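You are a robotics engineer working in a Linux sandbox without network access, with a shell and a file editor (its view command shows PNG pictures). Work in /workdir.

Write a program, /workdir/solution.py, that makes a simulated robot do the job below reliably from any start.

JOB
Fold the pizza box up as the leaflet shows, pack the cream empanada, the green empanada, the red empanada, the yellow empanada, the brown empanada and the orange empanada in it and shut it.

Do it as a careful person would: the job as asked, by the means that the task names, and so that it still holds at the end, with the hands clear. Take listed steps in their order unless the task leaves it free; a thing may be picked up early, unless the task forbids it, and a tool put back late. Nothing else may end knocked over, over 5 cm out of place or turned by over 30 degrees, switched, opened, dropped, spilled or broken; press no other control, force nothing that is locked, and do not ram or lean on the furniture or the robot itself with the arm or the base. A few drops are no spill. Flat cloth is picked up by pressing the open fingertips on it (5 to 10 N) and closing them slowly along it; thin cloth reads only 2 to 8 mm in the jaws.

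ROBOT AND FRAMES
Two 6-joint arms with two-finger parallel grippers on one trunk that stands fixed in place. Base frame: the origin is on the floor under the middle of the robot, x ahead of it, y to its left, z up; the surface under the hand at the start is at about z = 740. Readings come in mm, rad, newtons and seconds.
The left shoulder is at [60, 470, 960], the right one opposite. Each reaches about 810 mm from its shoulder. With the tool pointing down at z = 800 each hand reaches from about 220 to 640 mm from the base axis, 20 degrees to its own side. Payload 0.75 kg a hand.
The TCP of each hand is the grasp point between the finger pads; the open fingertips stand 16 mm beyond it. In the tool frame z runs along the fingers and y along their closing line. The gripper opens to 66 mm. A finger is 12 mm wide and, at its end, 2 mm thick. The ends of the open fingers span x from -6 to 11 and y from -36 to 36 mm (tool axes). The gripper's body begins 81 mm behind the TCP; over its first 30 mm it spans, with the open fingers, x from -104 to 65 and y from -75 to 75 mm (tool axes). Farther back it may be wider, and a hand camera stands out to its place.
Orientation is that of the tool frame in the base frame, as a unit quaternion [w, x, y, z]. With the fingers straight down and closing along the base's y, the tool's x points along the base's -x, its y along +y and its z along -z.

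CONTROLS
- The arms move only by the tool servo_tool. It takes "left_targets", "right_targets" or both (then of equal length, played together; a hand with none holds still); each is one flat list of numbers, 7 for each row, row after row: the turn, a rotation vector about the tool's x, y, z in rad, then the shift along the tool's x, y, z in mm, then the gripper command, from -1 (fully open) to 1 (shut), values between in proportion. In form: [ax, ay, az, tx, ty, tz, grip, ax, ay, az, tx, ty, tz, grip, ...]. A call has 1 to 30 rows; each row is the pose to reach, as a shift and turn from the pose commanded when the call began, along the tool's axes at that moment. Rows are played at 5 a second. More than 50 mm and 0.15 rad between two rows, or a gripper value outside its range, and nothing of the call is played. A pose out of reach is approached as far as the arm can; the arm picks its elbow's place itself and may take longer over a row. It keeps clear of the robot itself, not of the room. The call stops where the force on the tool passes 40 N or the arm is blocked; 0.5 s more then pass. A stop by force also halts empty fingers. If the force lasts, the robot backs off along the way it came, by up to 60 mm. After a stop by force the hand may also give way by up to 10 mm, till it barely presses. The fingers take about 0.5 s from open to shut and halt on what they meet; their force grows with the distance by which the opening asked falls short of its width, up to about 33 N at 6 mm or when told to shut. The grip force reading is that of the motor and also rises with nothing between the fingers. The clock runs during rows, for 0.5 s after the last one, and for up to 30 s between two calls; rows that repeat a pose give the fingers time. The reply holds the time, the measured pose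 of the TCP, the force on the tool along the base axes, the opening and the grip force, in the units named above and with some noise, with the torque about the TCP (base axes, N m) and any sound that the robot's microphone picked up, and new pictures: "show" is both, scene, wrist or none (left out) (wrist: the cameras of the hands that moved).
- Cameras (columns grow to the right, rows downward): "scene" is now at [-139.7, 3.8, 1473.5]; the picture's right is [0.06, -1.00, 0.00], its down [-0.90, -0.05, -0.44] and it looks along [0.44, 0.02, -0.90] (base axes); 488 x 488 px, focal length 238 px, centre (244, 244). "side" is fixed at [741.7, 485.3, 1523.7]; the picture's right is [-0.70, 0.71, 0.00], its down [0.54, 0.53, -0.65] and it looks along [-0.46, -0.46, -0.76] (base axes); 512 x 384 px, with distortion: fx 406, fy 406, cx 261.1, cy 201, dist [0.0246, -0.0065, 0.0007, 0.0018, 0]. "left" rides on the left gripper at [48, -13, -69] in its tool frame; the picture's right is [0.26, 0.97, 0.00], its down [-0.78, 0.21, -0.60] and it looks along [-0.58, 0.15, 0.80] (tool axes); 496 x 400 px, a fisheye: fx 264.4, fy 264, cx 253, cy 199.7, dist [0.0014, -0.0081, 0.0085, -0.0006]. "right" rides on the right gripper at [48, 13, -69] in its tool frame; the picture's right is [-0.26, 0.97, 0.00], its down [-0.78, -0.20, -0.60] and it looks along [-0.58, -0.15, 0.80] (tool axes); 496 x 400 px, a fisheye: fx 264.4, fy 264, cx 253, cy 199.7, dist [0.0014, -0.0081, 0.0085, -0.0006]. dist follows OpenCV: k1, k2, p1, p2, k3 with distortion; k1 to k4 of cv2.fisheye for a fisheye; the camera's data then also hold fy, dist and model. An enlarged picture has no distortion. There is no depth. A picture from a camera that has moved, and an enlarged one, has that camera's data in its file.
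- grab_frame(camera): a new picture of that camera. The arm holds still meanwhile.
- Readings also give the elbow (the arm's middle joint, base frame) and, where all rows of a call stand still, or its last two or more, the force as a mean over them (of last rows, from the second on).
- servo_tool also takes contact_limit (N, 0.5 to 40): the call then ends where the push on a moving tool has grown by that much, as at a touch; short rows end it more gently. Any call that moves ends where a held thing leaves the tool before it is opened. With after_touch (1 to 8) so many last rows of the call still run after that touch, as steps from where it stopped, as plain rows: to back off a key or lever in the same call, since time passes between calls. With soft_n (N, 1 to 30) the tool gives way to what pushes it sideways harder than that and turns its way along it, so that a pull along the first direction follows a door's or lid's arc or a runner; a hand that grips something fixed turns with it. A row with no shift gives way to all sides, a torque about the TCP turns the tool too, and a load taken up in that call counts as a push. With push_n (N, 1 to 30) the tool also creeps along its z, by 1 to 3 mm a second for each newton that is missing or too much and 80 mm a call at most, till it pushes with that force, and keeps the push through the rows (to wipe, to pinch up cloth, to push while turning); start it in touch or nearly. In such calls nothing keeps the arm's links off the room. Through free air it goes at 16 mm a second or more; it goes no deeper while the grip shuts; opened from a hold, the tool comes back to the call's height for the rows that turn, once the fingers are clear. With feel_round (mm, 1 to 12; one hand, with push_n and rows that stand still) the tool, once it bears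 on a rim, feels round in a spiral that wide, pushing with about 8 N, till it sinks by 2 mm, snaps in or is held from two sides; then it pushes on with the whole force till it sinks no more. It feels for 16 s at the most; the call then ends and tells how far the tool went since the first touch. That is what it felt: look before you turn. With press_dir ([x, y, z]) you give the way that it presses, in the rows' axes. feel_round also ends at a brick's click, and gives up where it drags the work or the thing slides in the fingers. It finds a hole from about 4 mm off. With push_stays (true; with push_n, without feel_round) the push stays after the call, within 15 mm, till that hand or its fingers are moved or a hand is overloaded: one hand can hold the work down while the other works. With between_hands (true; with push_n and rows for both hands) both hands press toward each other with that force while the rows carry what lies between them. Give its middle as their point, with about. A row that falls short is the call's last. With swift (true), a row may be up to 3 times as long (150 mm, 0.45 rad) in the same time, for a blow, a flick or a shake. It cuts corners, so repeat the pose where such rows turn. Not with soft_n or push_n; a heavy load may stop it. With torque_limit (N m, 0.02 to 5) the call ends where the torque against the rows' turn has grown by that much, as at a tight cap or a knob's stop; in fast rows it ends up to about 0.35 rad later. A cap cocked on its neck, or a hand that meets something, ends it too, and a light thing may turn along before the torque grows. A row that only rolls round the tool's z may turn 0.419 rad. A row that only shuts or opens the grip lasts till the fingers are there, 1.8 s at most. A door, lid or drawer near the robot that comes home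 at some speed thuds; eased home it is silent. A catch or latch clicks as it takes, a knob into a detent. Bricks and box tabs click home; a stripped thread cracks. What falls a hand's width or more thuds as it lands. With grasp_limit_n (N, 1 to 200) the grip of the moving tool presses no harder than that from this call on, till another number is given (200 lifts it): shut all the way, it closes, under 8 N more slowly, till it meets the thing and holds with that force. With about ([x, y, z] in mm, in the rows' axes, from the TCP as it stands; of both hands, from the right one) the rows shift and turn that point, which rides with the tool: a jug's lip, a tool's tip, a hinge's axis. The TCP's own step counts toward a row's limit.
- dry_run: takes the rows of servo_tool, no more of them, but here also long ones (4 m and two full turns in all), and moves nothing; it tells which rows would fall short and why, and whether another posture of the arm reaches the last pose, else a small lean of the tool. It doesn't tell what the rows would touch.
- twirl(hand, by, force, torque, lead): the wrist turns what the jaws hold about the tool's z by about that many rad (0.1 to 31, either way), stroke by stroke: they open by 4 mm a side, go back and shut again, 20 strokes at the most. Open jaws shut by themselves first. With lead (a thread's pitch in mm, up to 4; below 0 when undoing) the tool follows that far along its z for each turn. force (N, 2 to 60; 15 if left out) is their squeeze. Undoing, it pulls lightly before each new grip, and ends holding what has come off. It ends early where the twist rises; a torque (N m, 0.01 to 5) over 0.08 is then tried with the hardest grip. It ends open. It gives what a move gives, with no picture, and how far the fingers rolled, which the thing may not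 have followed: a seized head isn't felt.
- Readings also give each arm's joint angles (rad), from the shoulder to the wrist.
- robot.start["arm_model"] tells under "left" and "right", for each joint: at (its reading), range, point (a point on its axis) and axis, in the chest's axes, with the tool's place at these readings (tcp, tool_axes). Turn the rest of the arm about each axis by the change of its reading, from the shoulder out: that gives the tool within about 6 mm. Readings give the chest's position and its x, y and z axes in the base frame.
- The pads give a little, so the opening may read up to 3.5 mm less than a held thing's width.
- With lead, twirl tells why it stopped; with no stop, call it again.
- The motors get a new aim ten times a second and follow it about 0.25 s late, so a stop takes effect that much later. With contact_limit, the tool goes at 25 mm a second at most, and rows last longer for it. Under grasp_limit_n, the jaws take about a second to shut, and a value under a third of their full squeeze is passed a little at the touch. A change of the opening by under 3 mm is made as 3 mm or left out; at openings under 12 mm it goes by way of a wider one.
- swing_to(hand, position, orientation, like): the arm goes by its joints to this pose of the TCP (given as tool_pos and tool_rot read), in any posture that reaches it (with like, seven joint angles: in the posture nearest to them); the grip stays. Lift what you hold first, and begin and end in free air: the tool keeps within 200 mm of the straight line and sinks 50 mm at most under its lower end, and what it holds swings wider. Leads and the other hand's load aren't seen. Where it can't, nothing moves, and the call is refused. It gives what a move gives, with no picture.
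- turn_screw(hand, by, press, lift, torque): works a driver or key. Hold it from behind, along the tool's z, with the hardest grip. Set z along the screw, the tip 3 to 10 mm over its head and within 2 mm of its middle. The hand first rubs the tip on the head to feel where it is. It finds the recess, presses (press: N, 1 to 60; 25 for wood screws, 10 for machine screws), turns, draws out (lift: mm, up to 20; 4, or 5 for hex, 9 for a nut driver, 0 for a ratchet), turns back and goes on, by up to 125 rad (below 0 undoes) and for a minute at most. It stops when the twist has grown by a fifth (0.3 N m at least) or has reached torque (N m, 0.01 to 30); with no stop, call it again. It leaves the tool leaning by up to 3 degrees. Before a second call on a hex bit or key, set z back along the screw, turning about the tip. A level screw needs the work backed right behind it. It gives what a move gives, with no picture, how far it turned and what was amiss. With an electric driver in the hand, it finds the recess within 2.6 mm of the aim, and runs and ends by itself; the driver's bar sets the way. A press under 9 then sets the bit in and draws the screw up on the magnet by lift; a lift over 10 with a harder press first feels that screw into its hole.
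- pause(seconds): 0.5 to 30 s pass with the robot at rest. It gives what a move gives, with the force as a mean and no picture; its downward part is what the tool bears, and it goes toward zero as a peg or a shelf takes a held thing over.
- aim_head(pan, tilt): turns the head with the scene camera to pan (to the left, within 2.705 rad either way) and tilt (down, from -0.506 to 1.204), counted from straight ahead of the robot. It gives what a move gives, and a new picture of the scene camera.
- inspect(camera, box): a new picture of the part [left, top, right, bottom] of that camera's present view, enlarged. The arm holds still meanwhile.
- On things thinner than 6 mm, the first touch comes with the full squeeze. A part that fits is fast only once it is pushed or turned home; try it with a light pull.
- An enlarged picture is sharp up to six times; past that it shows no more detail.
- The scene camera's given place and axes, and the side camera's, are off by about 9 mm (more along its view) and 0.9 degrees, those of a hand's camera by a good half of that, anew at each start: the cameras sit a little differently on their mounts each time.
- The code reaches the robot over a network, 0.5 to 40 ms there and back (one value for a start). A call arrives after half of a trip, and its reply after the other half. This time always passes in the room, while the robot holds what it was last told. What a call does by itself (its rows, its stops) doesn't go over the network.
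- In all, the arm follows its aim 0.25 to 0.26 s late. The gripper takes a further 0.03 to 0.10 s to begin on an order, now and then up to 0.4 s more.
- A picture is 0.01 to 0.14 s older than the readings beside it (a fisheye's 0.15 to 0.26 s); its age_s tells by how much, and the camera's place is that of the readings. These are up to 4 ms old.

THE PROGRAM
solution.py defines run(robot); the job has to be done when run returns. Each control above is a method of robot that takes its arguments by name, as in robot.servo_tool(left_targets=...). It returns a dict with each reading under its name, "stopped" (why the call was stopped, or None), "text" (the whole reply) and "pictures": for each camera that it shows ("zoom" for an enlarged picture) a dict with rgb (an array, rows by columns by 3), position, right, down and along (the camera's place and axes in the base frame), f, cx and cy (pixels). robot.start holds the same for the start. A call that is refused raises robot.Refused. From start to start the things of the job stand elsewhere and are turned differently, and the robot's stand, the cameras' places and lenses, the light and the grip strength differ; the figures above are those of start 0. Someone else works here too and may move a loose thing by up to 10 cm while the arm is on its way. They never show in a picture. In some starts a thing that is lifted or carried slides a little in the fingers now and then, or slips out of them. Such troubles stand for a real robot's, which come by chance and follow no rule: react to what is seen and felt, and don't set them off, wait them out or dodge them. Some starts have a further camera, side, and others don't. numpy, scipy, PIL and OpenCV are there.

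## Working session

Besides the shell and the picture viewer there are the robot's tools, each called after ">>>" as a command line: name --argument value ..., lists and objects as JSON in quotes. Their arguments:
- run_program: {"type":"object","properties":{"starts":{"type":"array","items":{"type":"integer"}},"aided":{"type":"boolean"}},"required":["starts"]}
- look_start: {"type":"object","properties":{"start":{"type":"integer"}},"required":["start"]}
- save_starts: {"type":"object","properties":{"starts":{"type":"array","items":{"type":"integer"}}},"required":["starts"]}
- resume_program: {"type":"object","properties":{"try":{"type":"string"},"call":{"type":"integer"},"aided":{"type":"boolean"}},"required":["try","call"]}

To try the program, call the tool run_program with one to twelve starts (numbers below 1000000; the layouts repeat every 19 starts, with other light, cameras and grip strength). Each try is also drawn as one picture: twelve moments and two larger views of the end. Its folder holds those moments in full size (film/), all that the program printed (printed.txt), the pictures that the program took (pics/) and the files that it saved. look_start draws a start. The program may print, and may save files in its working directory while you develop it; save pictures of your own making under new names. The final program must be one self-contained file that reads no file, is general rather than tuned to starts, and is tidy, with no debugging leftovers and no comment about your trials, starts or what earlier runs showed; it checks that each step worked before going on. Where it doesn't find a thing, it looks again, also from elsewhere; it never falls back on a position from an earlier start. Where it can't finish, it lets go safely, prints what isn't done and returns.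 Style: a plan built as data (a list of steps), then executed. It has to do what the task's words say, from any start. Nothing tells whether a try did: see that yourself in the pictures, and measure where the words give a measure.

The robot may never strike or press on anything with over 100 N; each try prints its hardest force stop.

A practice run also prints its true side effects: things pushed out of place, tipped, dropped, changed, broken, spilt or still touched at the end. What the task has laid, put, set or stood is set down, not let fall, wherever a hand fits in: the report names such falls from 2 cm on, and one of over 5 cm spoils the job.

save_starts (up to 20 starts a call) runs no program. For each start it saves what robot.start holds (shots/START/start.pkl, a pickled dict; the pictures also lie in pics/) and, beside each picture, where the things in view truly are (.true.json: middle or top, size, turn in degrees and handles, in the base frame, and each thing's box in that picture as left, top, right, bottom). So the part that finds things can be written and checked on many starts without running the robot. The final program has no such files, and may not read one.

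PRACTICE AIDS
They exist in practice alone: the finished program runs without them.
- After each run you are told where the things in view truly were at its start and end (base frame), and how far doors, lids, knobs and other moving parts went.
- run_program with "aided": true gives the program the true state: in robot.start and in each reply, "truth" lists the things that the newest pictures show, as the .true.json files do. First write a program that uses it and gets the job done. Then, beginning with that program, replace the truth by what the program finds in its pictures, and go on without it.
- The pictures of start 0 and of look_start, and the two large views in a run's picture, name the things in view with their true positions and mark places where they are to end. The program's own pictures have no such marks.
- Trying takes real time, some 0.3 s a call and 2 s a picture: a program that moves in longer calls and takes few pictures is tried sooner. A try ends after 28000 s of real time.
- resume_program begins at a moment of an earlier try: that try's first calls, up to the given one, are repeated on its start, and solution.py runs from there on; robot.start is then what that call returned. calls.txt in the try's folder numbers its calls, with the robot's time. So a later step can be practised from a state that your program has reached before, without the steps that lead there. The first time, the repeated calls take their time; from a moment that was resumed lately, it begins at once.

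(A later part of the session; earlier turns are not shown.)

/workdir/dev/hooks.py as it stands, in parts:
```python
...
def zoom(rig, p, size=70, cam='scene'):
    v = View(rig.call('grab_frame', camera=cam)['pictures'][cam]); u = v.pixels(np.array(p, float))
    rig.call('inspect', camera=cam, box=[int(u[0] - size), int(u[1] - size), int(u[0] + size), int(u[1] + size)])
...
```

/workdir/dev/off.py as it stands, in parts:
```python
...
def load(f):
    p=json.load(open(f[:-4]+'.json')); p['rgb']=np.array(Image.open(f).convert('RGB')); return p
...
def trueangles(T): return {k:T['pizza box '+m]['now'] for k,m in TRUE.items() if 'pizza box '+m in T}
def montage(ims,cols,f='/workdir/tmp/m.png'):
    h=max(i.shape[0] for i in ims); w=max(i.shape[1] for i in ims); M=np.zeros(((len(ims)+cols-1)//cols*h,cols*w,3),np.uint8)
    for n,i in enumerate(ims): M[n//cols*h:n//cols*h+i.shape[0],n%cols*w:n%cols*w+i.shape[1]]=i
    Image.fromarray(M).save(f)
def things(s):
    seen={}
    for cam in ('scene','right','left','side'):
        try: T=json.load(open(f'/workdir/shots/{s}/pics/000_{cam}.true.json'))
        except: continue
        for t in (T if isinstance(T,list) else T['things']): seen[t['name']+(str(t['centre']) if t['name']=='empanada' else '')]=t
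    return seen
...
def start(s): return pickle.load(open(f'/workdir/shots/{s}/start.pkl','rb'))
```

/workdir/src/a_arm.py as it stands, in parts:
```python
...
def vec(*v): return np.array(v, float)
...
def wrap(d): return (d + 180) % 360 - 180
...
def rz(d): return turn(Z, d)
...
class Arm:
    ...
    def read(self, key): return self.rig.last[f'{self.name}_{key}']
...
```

View /workdir/tmp/m.png

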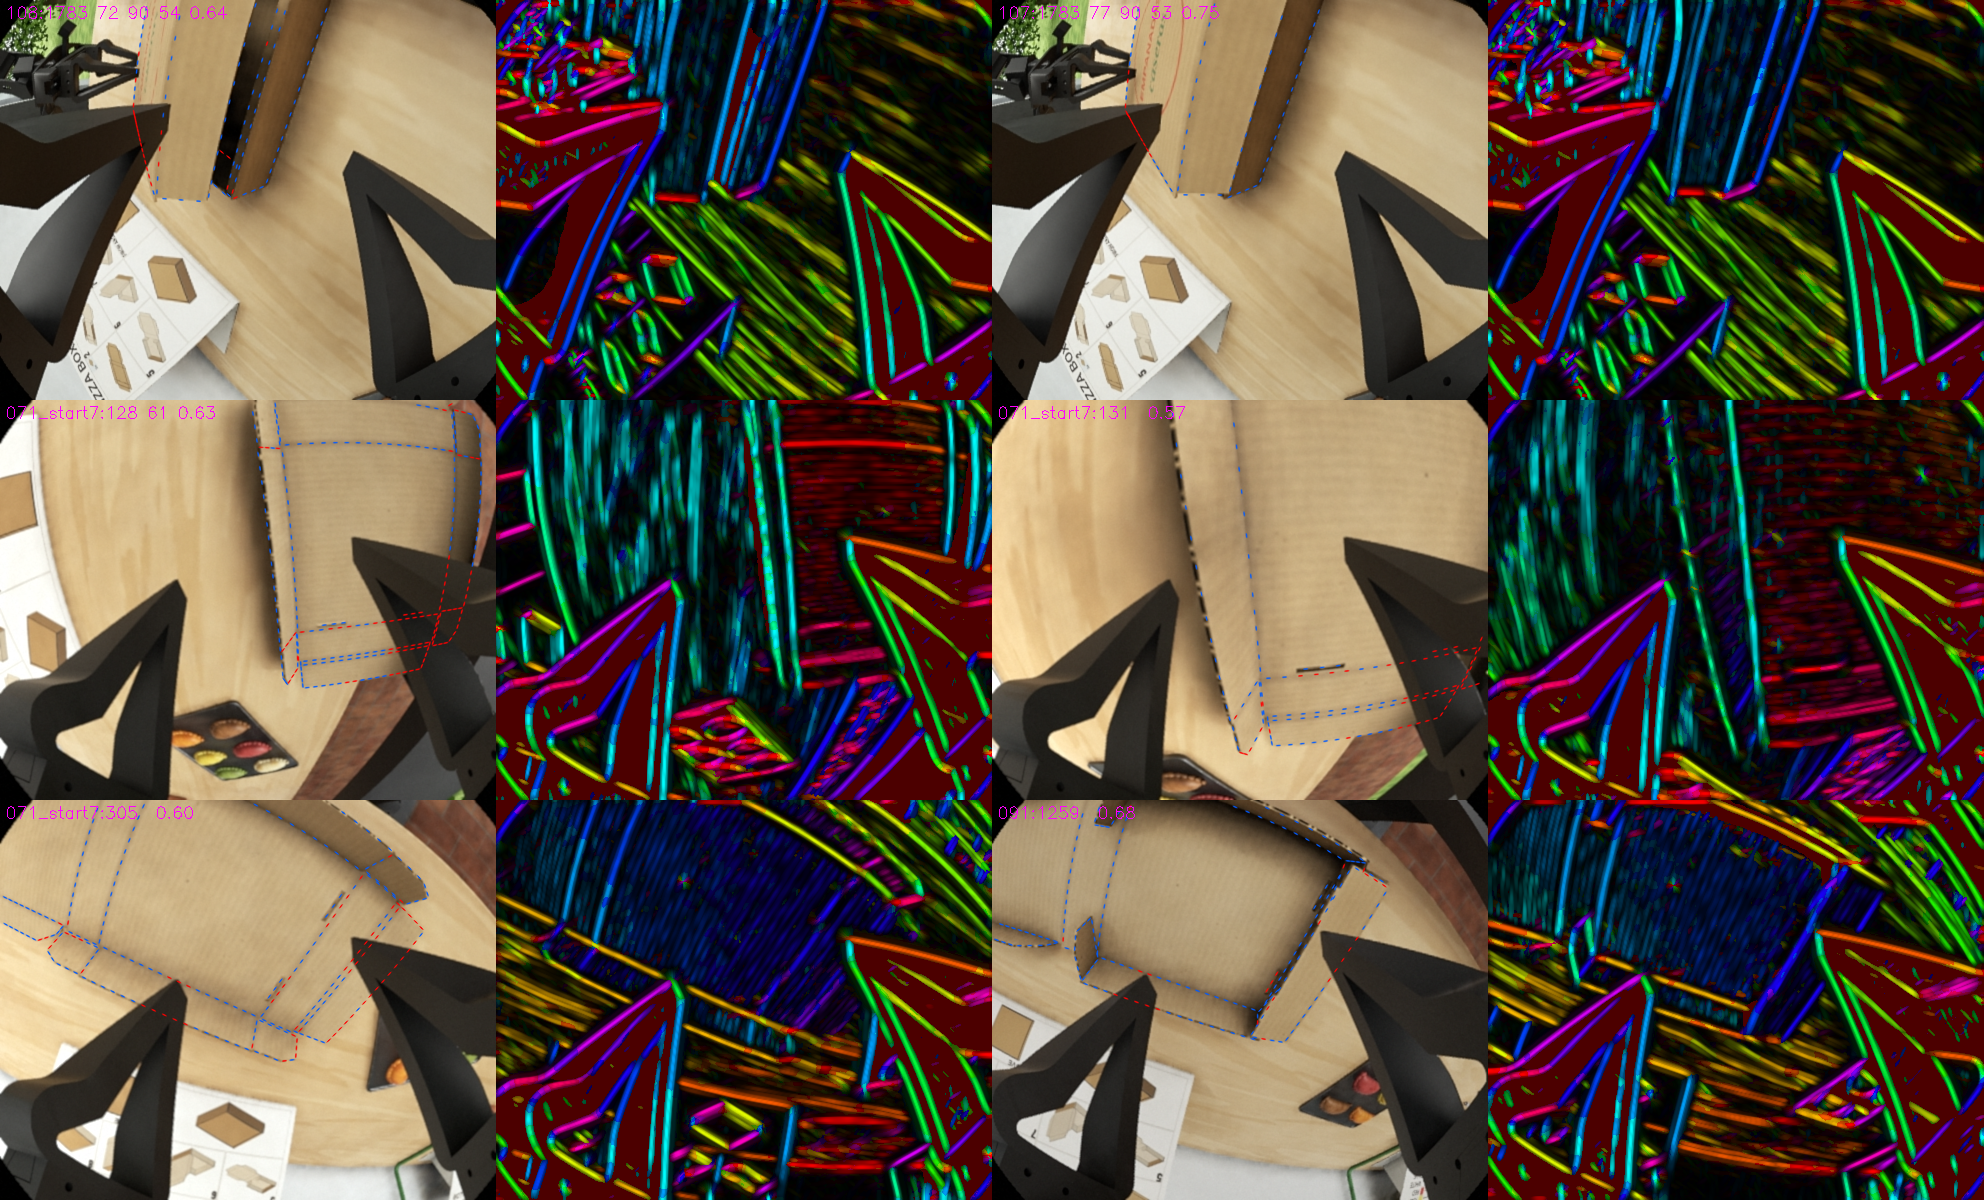

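```bash
cd /workdir; python3 - <<'EOF'
exec(open('/workdir/dev/off.py').read())
n,T,_=pickle.load(open(glob.glob('runs/078*/state_647.pkl')[0],'rb')); print(trueangles(T))
for r,n in (('091',1304),('096',None),('095',None)):
    for f in sorted(glob.glob(f'runs/{r}*/state_*.pkl')): print(f,{k:v for k,v in trueangles(pickle.load(open(f,'rb'))[1]).items() if 'back' not in k and abs(v)>1})
print(pickle.load(open('runs/091_start4/fit_1259.pkl','rb'))[4]['pizza box leaflet'])
print(open(glob.glob('runs/109*/pics/*zoom.json')[0]).read(), Image.open(glob.glob('runs/109*/pics/*zoom.png')[0]).size)
for s in range(19):
    T=things(s); b=T['baking sheet']; R=rz(b['yaw'])
    print(s,b['centre'][:2],b['yaw'],[(tuple(int(v) for v in ((vec(*t['centre'])-b['centre'])@R)[:2]),int(wrap(t['yaw']-b['yaw']))) for k,t in T.items() if k.startswith('emp')], {tuple(t['size']) for k,t in T.items() if k.startswith('emp')})
ims=[]
for s in (1,8,11,14):
    p=start(s)['pictures']
    for k in ('left','right'): ims.append(p[k]['rgb'])
montage(ims,4)
EOF
grep -h -A14 -m1 "stand" runs/096_start4/printed.txt | cut -c1-150; grep -h -B3 -A3 click runs/097_start4/printed.txt | cut -c1-150 | head -12
```

```text
{'far side': 77.2, 'near side': 76.6, 'far wing': 0.1, 'near wing': 0.1, 'flap': 0.0, 'front': 53.6, 'top': 5.7, 'inner': 84.7, 'back': 0.0, 'lid': 0.0, 'far front ear': 78.3, 'near front ear': 80.4, 'far back ear': 68.6, 'near back ear': 72.3}
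runs/096_start4/state_1606.pkl {'far side': 88.0, 'near side': 88.0, 'far wing': 96.5, 'near wing': 94.5, 'flap': 95.5, 'front': 90.5, 'top': 61.1, 'inner': 118.4, 'lid': -2.6, 'far front ear': 90.0, 'near front ear': 90.0}
runs/096_start4/state_1627.pkl {'far side': 88.5, 'near side': 88.5, 'far wing': 96.5, 'near wing': 94.5, 'flap': 95.5, 'front': 89.7, 'top': 72.6, 'inner': 106.1, 'lid': -2.6, 'far front ear': 89.6, 'near front ear': 89.6}
runs/095_start4/state_1558.pkl {'far side': 77.2, 'near side': 76.6, 'far wing': 96.5, 'near wing': 94.5, 'flap': 95.5, 'front': 53.2, 'top': 45.7, 'inner': 57.2, 'lid': -2.6, 'far front ear': 90.5, 'near front ear': 81.7}
runs/095_start4/state_1607.pkl {'far side': 88.2, 'near side': 88.4, 'far wing': 96.5, 'near wing': 94.5, 'flap': 95.5, 'front': 91.4, 'top': 35.5, 'inner': 70.7, 'lid': -2.6, 'far front ear': 113.2, 'near front ear': 113.9}
runs/095_start4/state_1629.pkl {'far side': 81.6, 'near side': 82.6, 'far wing': 96.5, 'near wing': 94.5, 'flap': 95.5, 'front': 55.3, 'top': 43.4, 'inner': 66.6, 'lid': -2.6, 'far front ear': 85.9, 'near front ear': 82.6}
{'name': 'pizza box leaflet', 'centre': [738.0, -288.0, 873.0], 'size': [420.0, 193.0, 265.0], 'yaw': -85.0, 'tilt': 0, 'foot_top_z': [740.0, 1005.0], 'n': 1150}
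{"position": [-146.6, -32.8, 1474.7], "right": [-0.4777, -0.8785, 0.0], "down": [-0.7832, 0.4258, -0.4532], "along": [0.3981, -0.2165, -0.8914], "f": 850.4, "cx": 329.4, "cy": 410.7, "age_s": 0.039} (488, 488)
0 [373.0, 252.0] -174.0 [((49, -76), 4), ((-49, -77), -6), ((49, 0), -3), ((-49, 1), 7), ((49, 79), 5), ((-49, 78), -4)] {(76.0, 41.0, 21.0)}
1 [438.0, 183.0] 72.0 [((49, -77), 4), ((-49, -76), -6), ((49, 0), -3), ((-49, 1), 7), ((49, 79), 5), ((-49, 79), -4)] {(76.0, 41.0, 21.0)}
2 [428.0, 116.0] -68.0 [((48, -76), 4), ((-49, -77), -6), ((49, 0), -3), ((-49, 1), 7), ((49, 79), 5), ((-48, 79), -4)] {(76.0, 41.0, 21.0)}
3 [588.0, 238.0] -162.0 [((48, -76), 4), ((-50, -76), -6), ((49, 1), -3), ((-49, 1), 7), ((49, 79), 5), ((-49, 80), -4)] {(76.0, 41.0, 21.0)}
4 [508.0, 236.0] -95.0 [((48, -77), 4), ((-49, -76), -6), ((49, 1), -3), ((-49, 1), 7), ((50, 78), 5), ((-49, 80), -4)] {(76.0, 41.0, 21.0)}
5 [488.0, 174.0] -147.0 [((49, -76), 4), ((-48, -76), -6), ((50, 1), -3), ((-48, 1), 7), ((49, 79), 5), ((-48, 79), -4)] {(76.0, 41.0, 21.0)}
6 [430.0, 124.0] 42.0 [((47, -76), 4), ((-49, -76), -6), ((49, 1), -3), ((-49, 1), 7), ((49, 79), 5), ((-49, 79), -4)] {(76.0, 41.0, 21.0)}
7 [461.0, 148.0] -145.0 [((48, -76), 4), ((-49, -76), -6), ((49, 0), -3), ((-49, 1), 7), ((49, 79), 5), ((-49, 79), -4)] {(76.0, 41.0, 21.0)}
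8 [425.0, -19.0] -164.0 [((49, -76), 4), ((-49, -77), -6), ((49, 1), -3), ((-49, 0), 7), ((48, 79), 5), ((-49, 78), -4)] {(76.0, 41.0, 21.0)}
9 [428.0, 218.0] 96.0 [((49, -76), 4), ((-49, -76), -6), ((49, 1), -3), ((-50, 2), 7), ((48, 79), 5), ((-49, 79), -4)] {(76.0, 41.0, 21.0)}
    1575 stand | 86 35 55 107' 108 78 77 14 -3' [360, -217, 741] -8 0 | [-44.  11.  32.] w66 g0 F[-3. 10.  2.]
    1577 hold 11 | 94 32 53 107' 116 79 79 14 -3' [359, -219, 741] -8 0 | [-45.   6.  33.] w50 g6 F[1. 3. 4.]
    1579 hold 12 | 93 32 55 107' 115 79 79 14 -3' [359, -219, 741] -8 0 | [-44.   7.  33.] w49 g3 F[ 3. -4.  4.]
    1581 hold 12 | 91 32 58 107' 112 79 79 14 -3' [359, -219, 741] -8 0 | [-45.   8.  32.] w48 g3 F[ 1. -3.  7.]
    1583 hold 10 | 92 32 59 107' 115 80 80 14 -3' [359, -219, 741] -8 0 | [-45.   7.  31.] w48 g2 F[-3.  5.  9.]
    1591 lifted | 89 34 63 110 112 83 83 14' -3' [373, -220, 762] -3 12 | [ 62. -28.  62.] w66 g0 F[-0. -2. -8.]
  [1592] stopped in row 9 (left hand): the held thing left the tool; the commanded pose is now the measured one
    1593 freed | 84 37 65 106 107 83 83 14' -3' [357, -227, 741] -8 0 | [ 59. -66.  85.] w66 g0 F[-2.  0. -1.]
    1597 press | 84 49 83 89 89 88 88 14' -3' [356, -225, 741] -6 0 | [ 50. -26.  32.] w44 g0 F[ 1. -0.  4.]
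    1599 pinch | 87 53 96 89 89 88 88 14' -3' [359, -224, 741] -6 0 | [ 58. -23.  17.] w30 g1 F[-1.  0.  2.]
    1601 pinch | 89 56 104 90 90 88 88 14' -3' [359, -225, 742] -7 0 | [ 60. -17.  16.] w21 g2 F[-4. -4.  0.]
    1603 pinch | 90 60 115 90 90 88 88 14' -3' [360, -224, 742] -8 0 | [62. -8. 16.] w12 g2 F[-4. -4.  1.]
    1605 pinch | 90 61 118 90 90 88 88 14' -3' [359, -224, 742] -8 0 | [61. -6. 16.] w8 g15 F[-3. -4.  1.]
SAVED 1606 pinched [359, -224, 742] -8 fs=88 ns=88 fw=96' nw=94' flap=96' front=90 top=61 inner=118 back=14' lid=-3' ffe=90 nfe=90 fbe=102 nbe=94
    1610 ridge | 90 62 118 90 90 88 88 14' -3' [356, -220, 742] -8 0 | [-47. -15.  51.] w0 g18 F[ 2. -6.  9.]
  [1612] heard: click, click
    1613 ridge | 90 81 100 90 90 89 89 14' -3' [356, -221, 744] -8 1 | [-47. -14.  48.] w0 g17 F[ 5. -4. 38.]
    1615 ease | 89 83 96 90 90 89 89 14' -3' [355, -221, 742] -8 0 | [ 60. -13.  13.] w34 g0 F[-4. -3.  1.]
[355, -212, 741] -8 fs=89 ns=89 fw=96' nw=94' flap=96' front=89 top=90 inner=90 back=14' lid=-3' ffe=90 nfe=90 fbe=102 nbe=94'Traceback (most recent call last):
  File "<stdin>", line 8, in <module>
KeyError: 'baking sheet'
```

View /workdir/tmp/m.png

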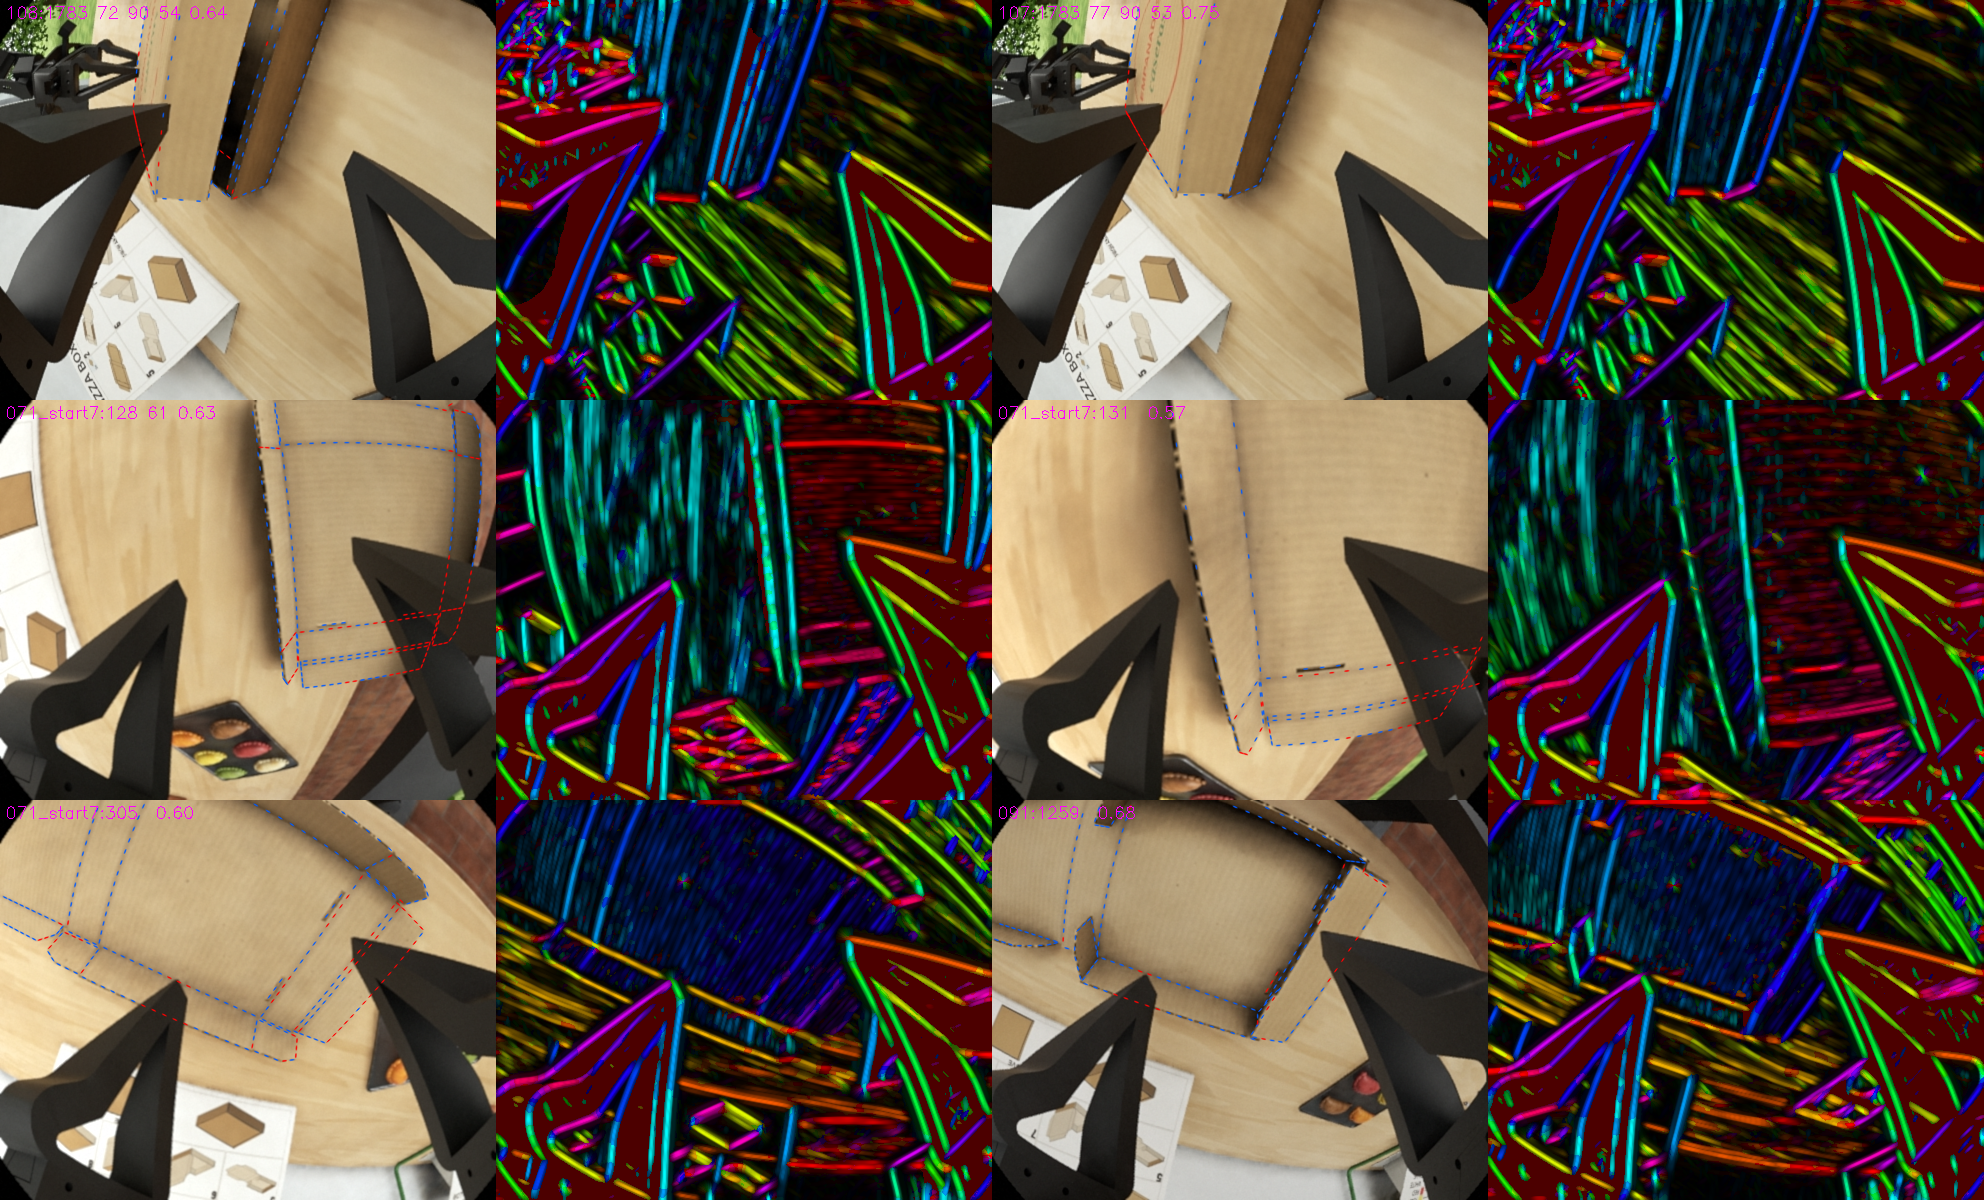

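```bash
cd /workdir; ls; ls src dev old; wc -l src/*.py dev/*.py; cat dev/mk.sh
```

```text
__pycache__
dev
old
pics
runs
shots
solution.py
src
start0
tmp
dev:
cal.py
core.py
e1.py
e10.py
e11.py
e12.py
e13.py
e2.py
e3.py
e4.py
e5.py
e6.py
e7.py
e8.py
e9.py
fit.py
fitlib.py
fits.py
fits2.py
hooks.py
kin.py
lib0.py
m.py
mk.sh
off.py
p1.py
p2.py
p3.py
p4.py
p5.py
p6.py
p7.py
prim.py
see.py
t1.py
t10.py
t11.py
t12.py
t13.py
t14.py
t15.py
t2.py
t3.py
t4.py
t5.py
t6.py
t7.py
t8.py
t9.py
top.py

old:
hooks1.py
src1

src:
a_arm.py
b_see.py
c_box.py
d_lock.py
   247 src/a_arm.py
   222 src/b_see.py
   336 src/c_box.py
   212 src/d_lock.py
    40 dev/cal.py
   163 dev/core.py
    25 dev/e1.py
    16 dev/e10.py
    16 dev/e11.py
    23 dev/e12.py
    21 dev/e13.py
    22 dev/e2.py
    25 dev/e3.py
    31 dev/e4.py
    33 dev/e5.py
    23 dev/e6.py
    22 dev/e7.py
    27 dev/e8.py
     9 dev/e9.py
    49 dev/fit.py
    24 dev/fitlib.py
     6 dev/fits.py
     7 dev/fits2.py
    83 dev/hooks.py
    18 dev/kin.py
    96 dev/lib0.py
    19 dev/m.py
    28 dev/off.py
    14 dev/p1.py
    22 dev/p2.py
     8 dev/p3.py
    19 dev/p4.py
    25 dev/p5.py
    32 dev/p6.py
     6 dev/p7.py
    95 dev/prim.py
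   126 dev/see.py
    18 dev/t1.py
     4 dev/t10.py
     7 dev/t11.py
    17 dev/t12.py
    26 dev/t13.py
    30 dev/t14.py
    17 dev/t15.py
    33 dev/t2.py
    26 dev/t3.py
    54 dev/t4.py
     8 dev/t5.py
    28 dev/t6.py
    14 dev/t7.py
    24 dev/t8.py
    20 dev/t9.py
    12 dev/top.py
  2528 total
#!/bin/sh
cd /workdir; cat src/[a-y]_*.py dev/hooks.py "$@" > solution.py; python3 -m py_compile solution.py
```

```bash
cd /workdir; cat src/a_arm.py
```

```text
import functools
import re

import cv2
import numpy as np
from scipy.ndimage import map_coordinates
from scipy.spatial.transform import Rotation

# ---------------------------------------------------------------- geometry (mm, degrees)

X, Y, Z = np.eye(3)
DOWN = np.diag([-1., 1., -1.])
TIP = np.array([5.4, 0, 16])
OPEN = 66
TABLE = 740
CARD = 3


class Stuck(Exception):
    """A step that could not be done."""


def vec(*v): return np.array(v, float)
def norm(v, axis=-1): return np.linalg.norm(v, axis=axis)
def unit(v): return np.asarray(v, float) / norm(v)
def sind(d): return np.sin(np.radians(d))
def cosd(d): return np.cos(np.radians(d))
def bearing(v): return np.degrees(np.arctan2(v[1], v[0]))
def wrap(d): return (d + 180) % 360 - 180
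def expr(v): return Rotation.from_rotvec(np.asarray(v, float)).as_matrix()
def logr(R): return Rotation.from_matrix(R).as_rotvec()
def turn(axis, d): return expr(unit(axis) * np.radians(d))
def rx(d): return turn(X, d)
def ry(d): return turn(Y, d)
def rz(d): return turn(Z, d)
def floats(v): return [float(x) for x in v]


class Pose:
    """Place and turn of the TCP, the opening, the opening to ask for, and the wrench the hand is to exert."""

    def __init__(self, p, R, w, load=np.zeros(6), jaw=None):
        self.p, self.R, self.w, self.load = np.array(p, float), R, w, load
        self.jaw = w if jaw is None else jaw

    def tip(self, finger=0):
        return self.p + self.R @ (TIP + Y * finger * self.w / 2)

    def moved(self, shift):
        return Pose(self.p + shift, self.R, self.w, self.load, self.jaw)

    def blend(self, other, t):
        def mix(a, b): return a + (b - a) * t
        return Pose(mix(self.p, other.p), self.R @ expr(logr(self.R.T @ other.R) * t), mix(self.w, other.w),
                    mix(self.load, other.load), mix(self.jaw, other.jaw))


class Site:
    """A level frame in which a hand's poses are given; tilt makes up for the error in that hand's reading."""

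    def __init__(self, origin=np.zeros(3), axes=np.eye(3), tilt=np.eye(3)):
        self.origin, self.axes, self.tilt = origin, axes, tilt

    def sub(self, at, way=0):
        return Site(self.world(at), self.axes @ rz(way), self.tilt)

    def world(self, at):
        return self.origin + self.axes @ np.asarray(at, float)

    def local(self, point):
        return (point - self.origin) @ self.axes

    def pose(self, at, R, w, finger=0, force=(0, 0, 0), moment=(0, 0, 0), jaw=None):
        """The pose that has one fingertip (or, for finger 0, the middle between the tips) at a place."""
        R = self.tilt @ self.axes @ R
        lever, force = R @ (TIP + Y * finger * w / 2), self.axes @ force
        load = np.r_[force, np.cross(lever / 1000, force) + self.axes @ moment]
        return Pose(self.world(at) - lever, R, w, load, jaw)


ROOM = Site()

# ---------------------------------------------------------------- arms

JOINTS = [0, 1, 3, 4, 5, 6]
SPRING = vec(68, 330, 190, 70, 80, 25)              # N m per rad
STICK = vec(3.7, 11.3, 9.5, 5, 3, 8) / 1000         # rad that a joint lags by its friction
SAG = vec(0, 36, 20, 50, 45, 0) / 1000              # rad per metre of lever under the hand's weight


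class Arm:
    """One arm. Its orders lead the wanted poses by what the soft joints will give."""

    def __init__(self, rig, name):
        self.rig, self.name = rig, name
        model, chest = rig.arm_model[name], np.array(rig.last['chest position'])
        self.axes = [unit(model['axis'][j]) for j in JOINTS]
        self.points = [chest + model['point'][j] for j in JOINTS]
        self.rest, self.limits = np.array(model['at'])[JOINTS], np.array(model['range'])[JOINTS]
        self.tcp, self.frame = chest + model['tcp'], Rotation.from_matrix(np.array(model['tool_axes']).T).as_matrix()
        self.lag, self.lead, self.stick = np.zeros(6), np.zeros(6), 1
        self.mount = np.zeros(3)
        self.goal = self.now()
        self.sync()

    def read(self, key): return self.rig.last[f'{self.name}_{key}']
    def joints(self): return np.array(self.read('joint angles'))[JOINTS]
    def force(self): return np.array(self.read('wrist_force'))
    def grip(self): return self.read('finger_force')

    def now(self):
        w, x, y, z = self.read('tool_rot')
        return Pose(self.read('tool_pos'), Rotation.from_quat([x, y, z, w]).as_matrix(), self.read('width'))

    def view(self):
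        self.rig.call('pause', seconds=.6)
        picture = self.rig.call('grab_frame', camera=self.name)['pictures'][self.name]
        return View(picture, self.now().R @ self.mount)

    def sync(self):
        now = self.now()
        self.order = Pose(now.p + self.lead[:3] * 1000, expr(self.lead[3:]) @ now.R, now.w, jaw=self.goal.jaw)

    def forward(self, q):
        R, t, joints = np.eye(3), np.zeros(3), []
        for axis, point, angle in zip(self.axes, self.points, q - self.rest):
            a, p = R @ axis, R @ point + t
            Q = expr(a * angle)
            R, t = Q @ R, Q @ (t - p) + p
            joints.append((a, p))
        tcp, (axes, points) = R @ self.tcp + t, np.moveaxis(joints, 1, 0)
        return tcp, R @ self.frame, np.c_[np.cross(axes, tcp - points) / 1000, axes].T

    def solve(self, pose, q):
        for _ in range(25):
            p, R, J = self.forward(q)
            error = np.r_[(pose.p - p) / 1000, logr(pose.R @ R.T)]
            if np.abs(error).max() < 5e-5:
                break
            step = J.T @ np.linalg.solve(J @ J.T + 1e-6 * np.eye(6), error)
            q = q + step * min(1, .4 / np.abs(step).max())
        return q, J, np.abs(error).max() < 1e-3

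    def ease(self, poses):
        """How far (rad) the joints stay from their ends along these poses, and the posture for the first."""
        q = vec(np.radians(bearing(poses[0].p - self.points[0])), .3, 1.4, 0, 1.4, 0)
        q[5] = np.radians(bearing(self.forward(q)[1].T @ poses[0].R[:, 0]))
        path = []
        for pose in poses:
            q, _, reached = self.solve(pose, q)
            if not reached:
                return -9, None
            path.append(q)
        path = np.array(path)
        path[:, 5] -= 2 * np.pi * np.round((path[:, 5].max() + path[:, 5].min()) / 4 / np.pi)
        return min((path - self.limits[:, 0]).min(), (self.limits[:, 1] - path).min(), np.abs(path[:, 4]).min()), path[0]

    def swing(self, pose, posture=None):
        posture = self.ease([pose])[1] if posture is None else posture
        like = {} if posture is None else {'like': floats(np.insert(posture, 2, 0))}
        x, y, z, w = Rotation.from_matrix(pose.R).as_quat()
        self.rig.call('swing_to', hand=self.name, position=floats(pose.p), orientation=floats((w, x, y, z)), **like)
        self.order = self.goal = Pose(pose.p, pose.R, self.goal.w, jaw=self.goal.jaw)
        self.lag, self.stick = np.zeros(6), 1

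    def follow(self, poses):
        """The Jacobian and the joints' lag at each of these poses."""
        (q, J, _), lag = self.solve(self.goal, self.joints()), self.lag
        states = [(J, lag)]
        for pose in poses:
            after, J, _ = self.solve(pose, q)
            lag, q = np.clip(lag + (after - q) / .002, -1, 1), after
            states.append((J, lag))
        return states

    def rub(self, *poses):
        """The force that the joints' friction adds to the reading: now, or after these poses."""
        J, lag = self.follow(poses)[-1]
        return -np.linalg.solve(J.T, SPRING * STICK * self.stick * lag)[:3]

    def go(self, *way, step=30., turn_step=5., rows=1, jaw_step=25., free=False, carrying=False, **options):
        """Moves through the poses; free says that the hand ends in free air. Returns why it stopped, if it did."""
        poses = []
        for a, b in zip((self.goal, *way), way):
            n = int(np.ceil(max(rows, norm(b.p - a.p) / step, np.degrees(norm(logr(a.R.T @ b.R))) / turn_step,
                                abs(b.jaw - a.jaw) / jaw_step, norm(b.load - a.load) / 10)))
            poses += [a.blend(b, (i + 1) / n) for i in range(n)]
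        orders, last = [], self.order
        for pose, (J, self.lag) in zip(poses, self.follow(poses)[1:]):
            self.lead = J @ (STICK * self.stick * self.lag + SAG * J[2] + J.T @ pose.load / SPRING)
            order = Pose(pose.p + self.lead[:3] * 1000, expr(self.lead[3:]) @ pose.R, pose.w, jaw=pose.jaw)
            n = 1 + int(max(norm(order.p - last.p) / 48, norm(logr(last.R.T @ order.R)) / .145))
            orders += [(last.blend(order, (i + 1) / n), pose) for i in range(n)]
            last = order
        while orders:
            part, base = orders[:30], self.order
            flat = [v for o, _ in part for v in (*logr(base.R.T @ o.R), *(o.p - base.p) @ base.R, np.clip(1 - o.jaw / 33, -1, 1))]
            reply = self.rig.call('servo_tool', **{self.name + '_targets': floats(flat)}, **options)
            row = re.search(r'stopped in row (\d+)', reply['text'])
            played = int(row[1]) if row else len(part)
            (self.order, self.goal), orders = part[played - 1], orders[played:]
            if 'commanded pose is now the measured' in reply['text'] or 'out of reach' in reply['text']:
                now = self.now()
                self.lead, self.goal = np.zeros(6), Pose(now.p, now.R, now.w, jaw=self.goal.jaw)
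                self.sync()
                return reply['stopped'] or 'out of reach'
            if reply['stopped'] and (carrying or 'held thing' not in reply['text']):
                return reply['stopped']
        if free:
            self.sync()
        return None

    def touch(self, pose, depth=30):
        """Lowers the hand from this pose till it no longer follows; returns the pose at the height where it rests."""
        light = Pose(pose.p, pose.R, pose.w, jaw=pose.jaw)
        self.go(light)
        for down in range(5, depth + 6, 5):
            before = self.now().p[2]
            if self.go(light.moved(-Z * down), rows=2) or (before - self.now().p[2] < 2 and self.force()[2] > 5):
                return pose.moved(Z * (self.now().p[2] - pose.p[2]))
        raise Stuck('the fingers met nothing')

    def bear(self, pose, rounds=5):
        """Goes to a loaded pose and corrects the load till the reading shows its downward force."""
        wanted, scale = -pose.load[2], .85
        for _ in range(rounds):
            if self.go(Pose(pose.p, pose.R, pose.w, pose.load * scale, pose.jaw), rows=2, carrying=True):
                return False
            missing = min(wanted - self.force()[2], 37 - norm(self.force()))
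            if missing < 2.5:
                return True
            scale += min(missing, 12) / wanted
        return False


class Rig:
    def __init__(self, robot):
        self.robot, self.last, self.arm_model = robot, robot.start, robot.start['arm_model']
        self.left, self.right, self.clicks = Arm(self, 'left'), Arm(self, 'right'), 0

    def call(self, tool, **arguments):
        reply = getattr(self.robot, tool)(**arguments)
        if 'right_tool_pos' in reply:
            self.last = reply
        self.clicks += sum(line.count('click') for line in reply['text'].splitlines() if line.startswith('heard'))
        return reply
```

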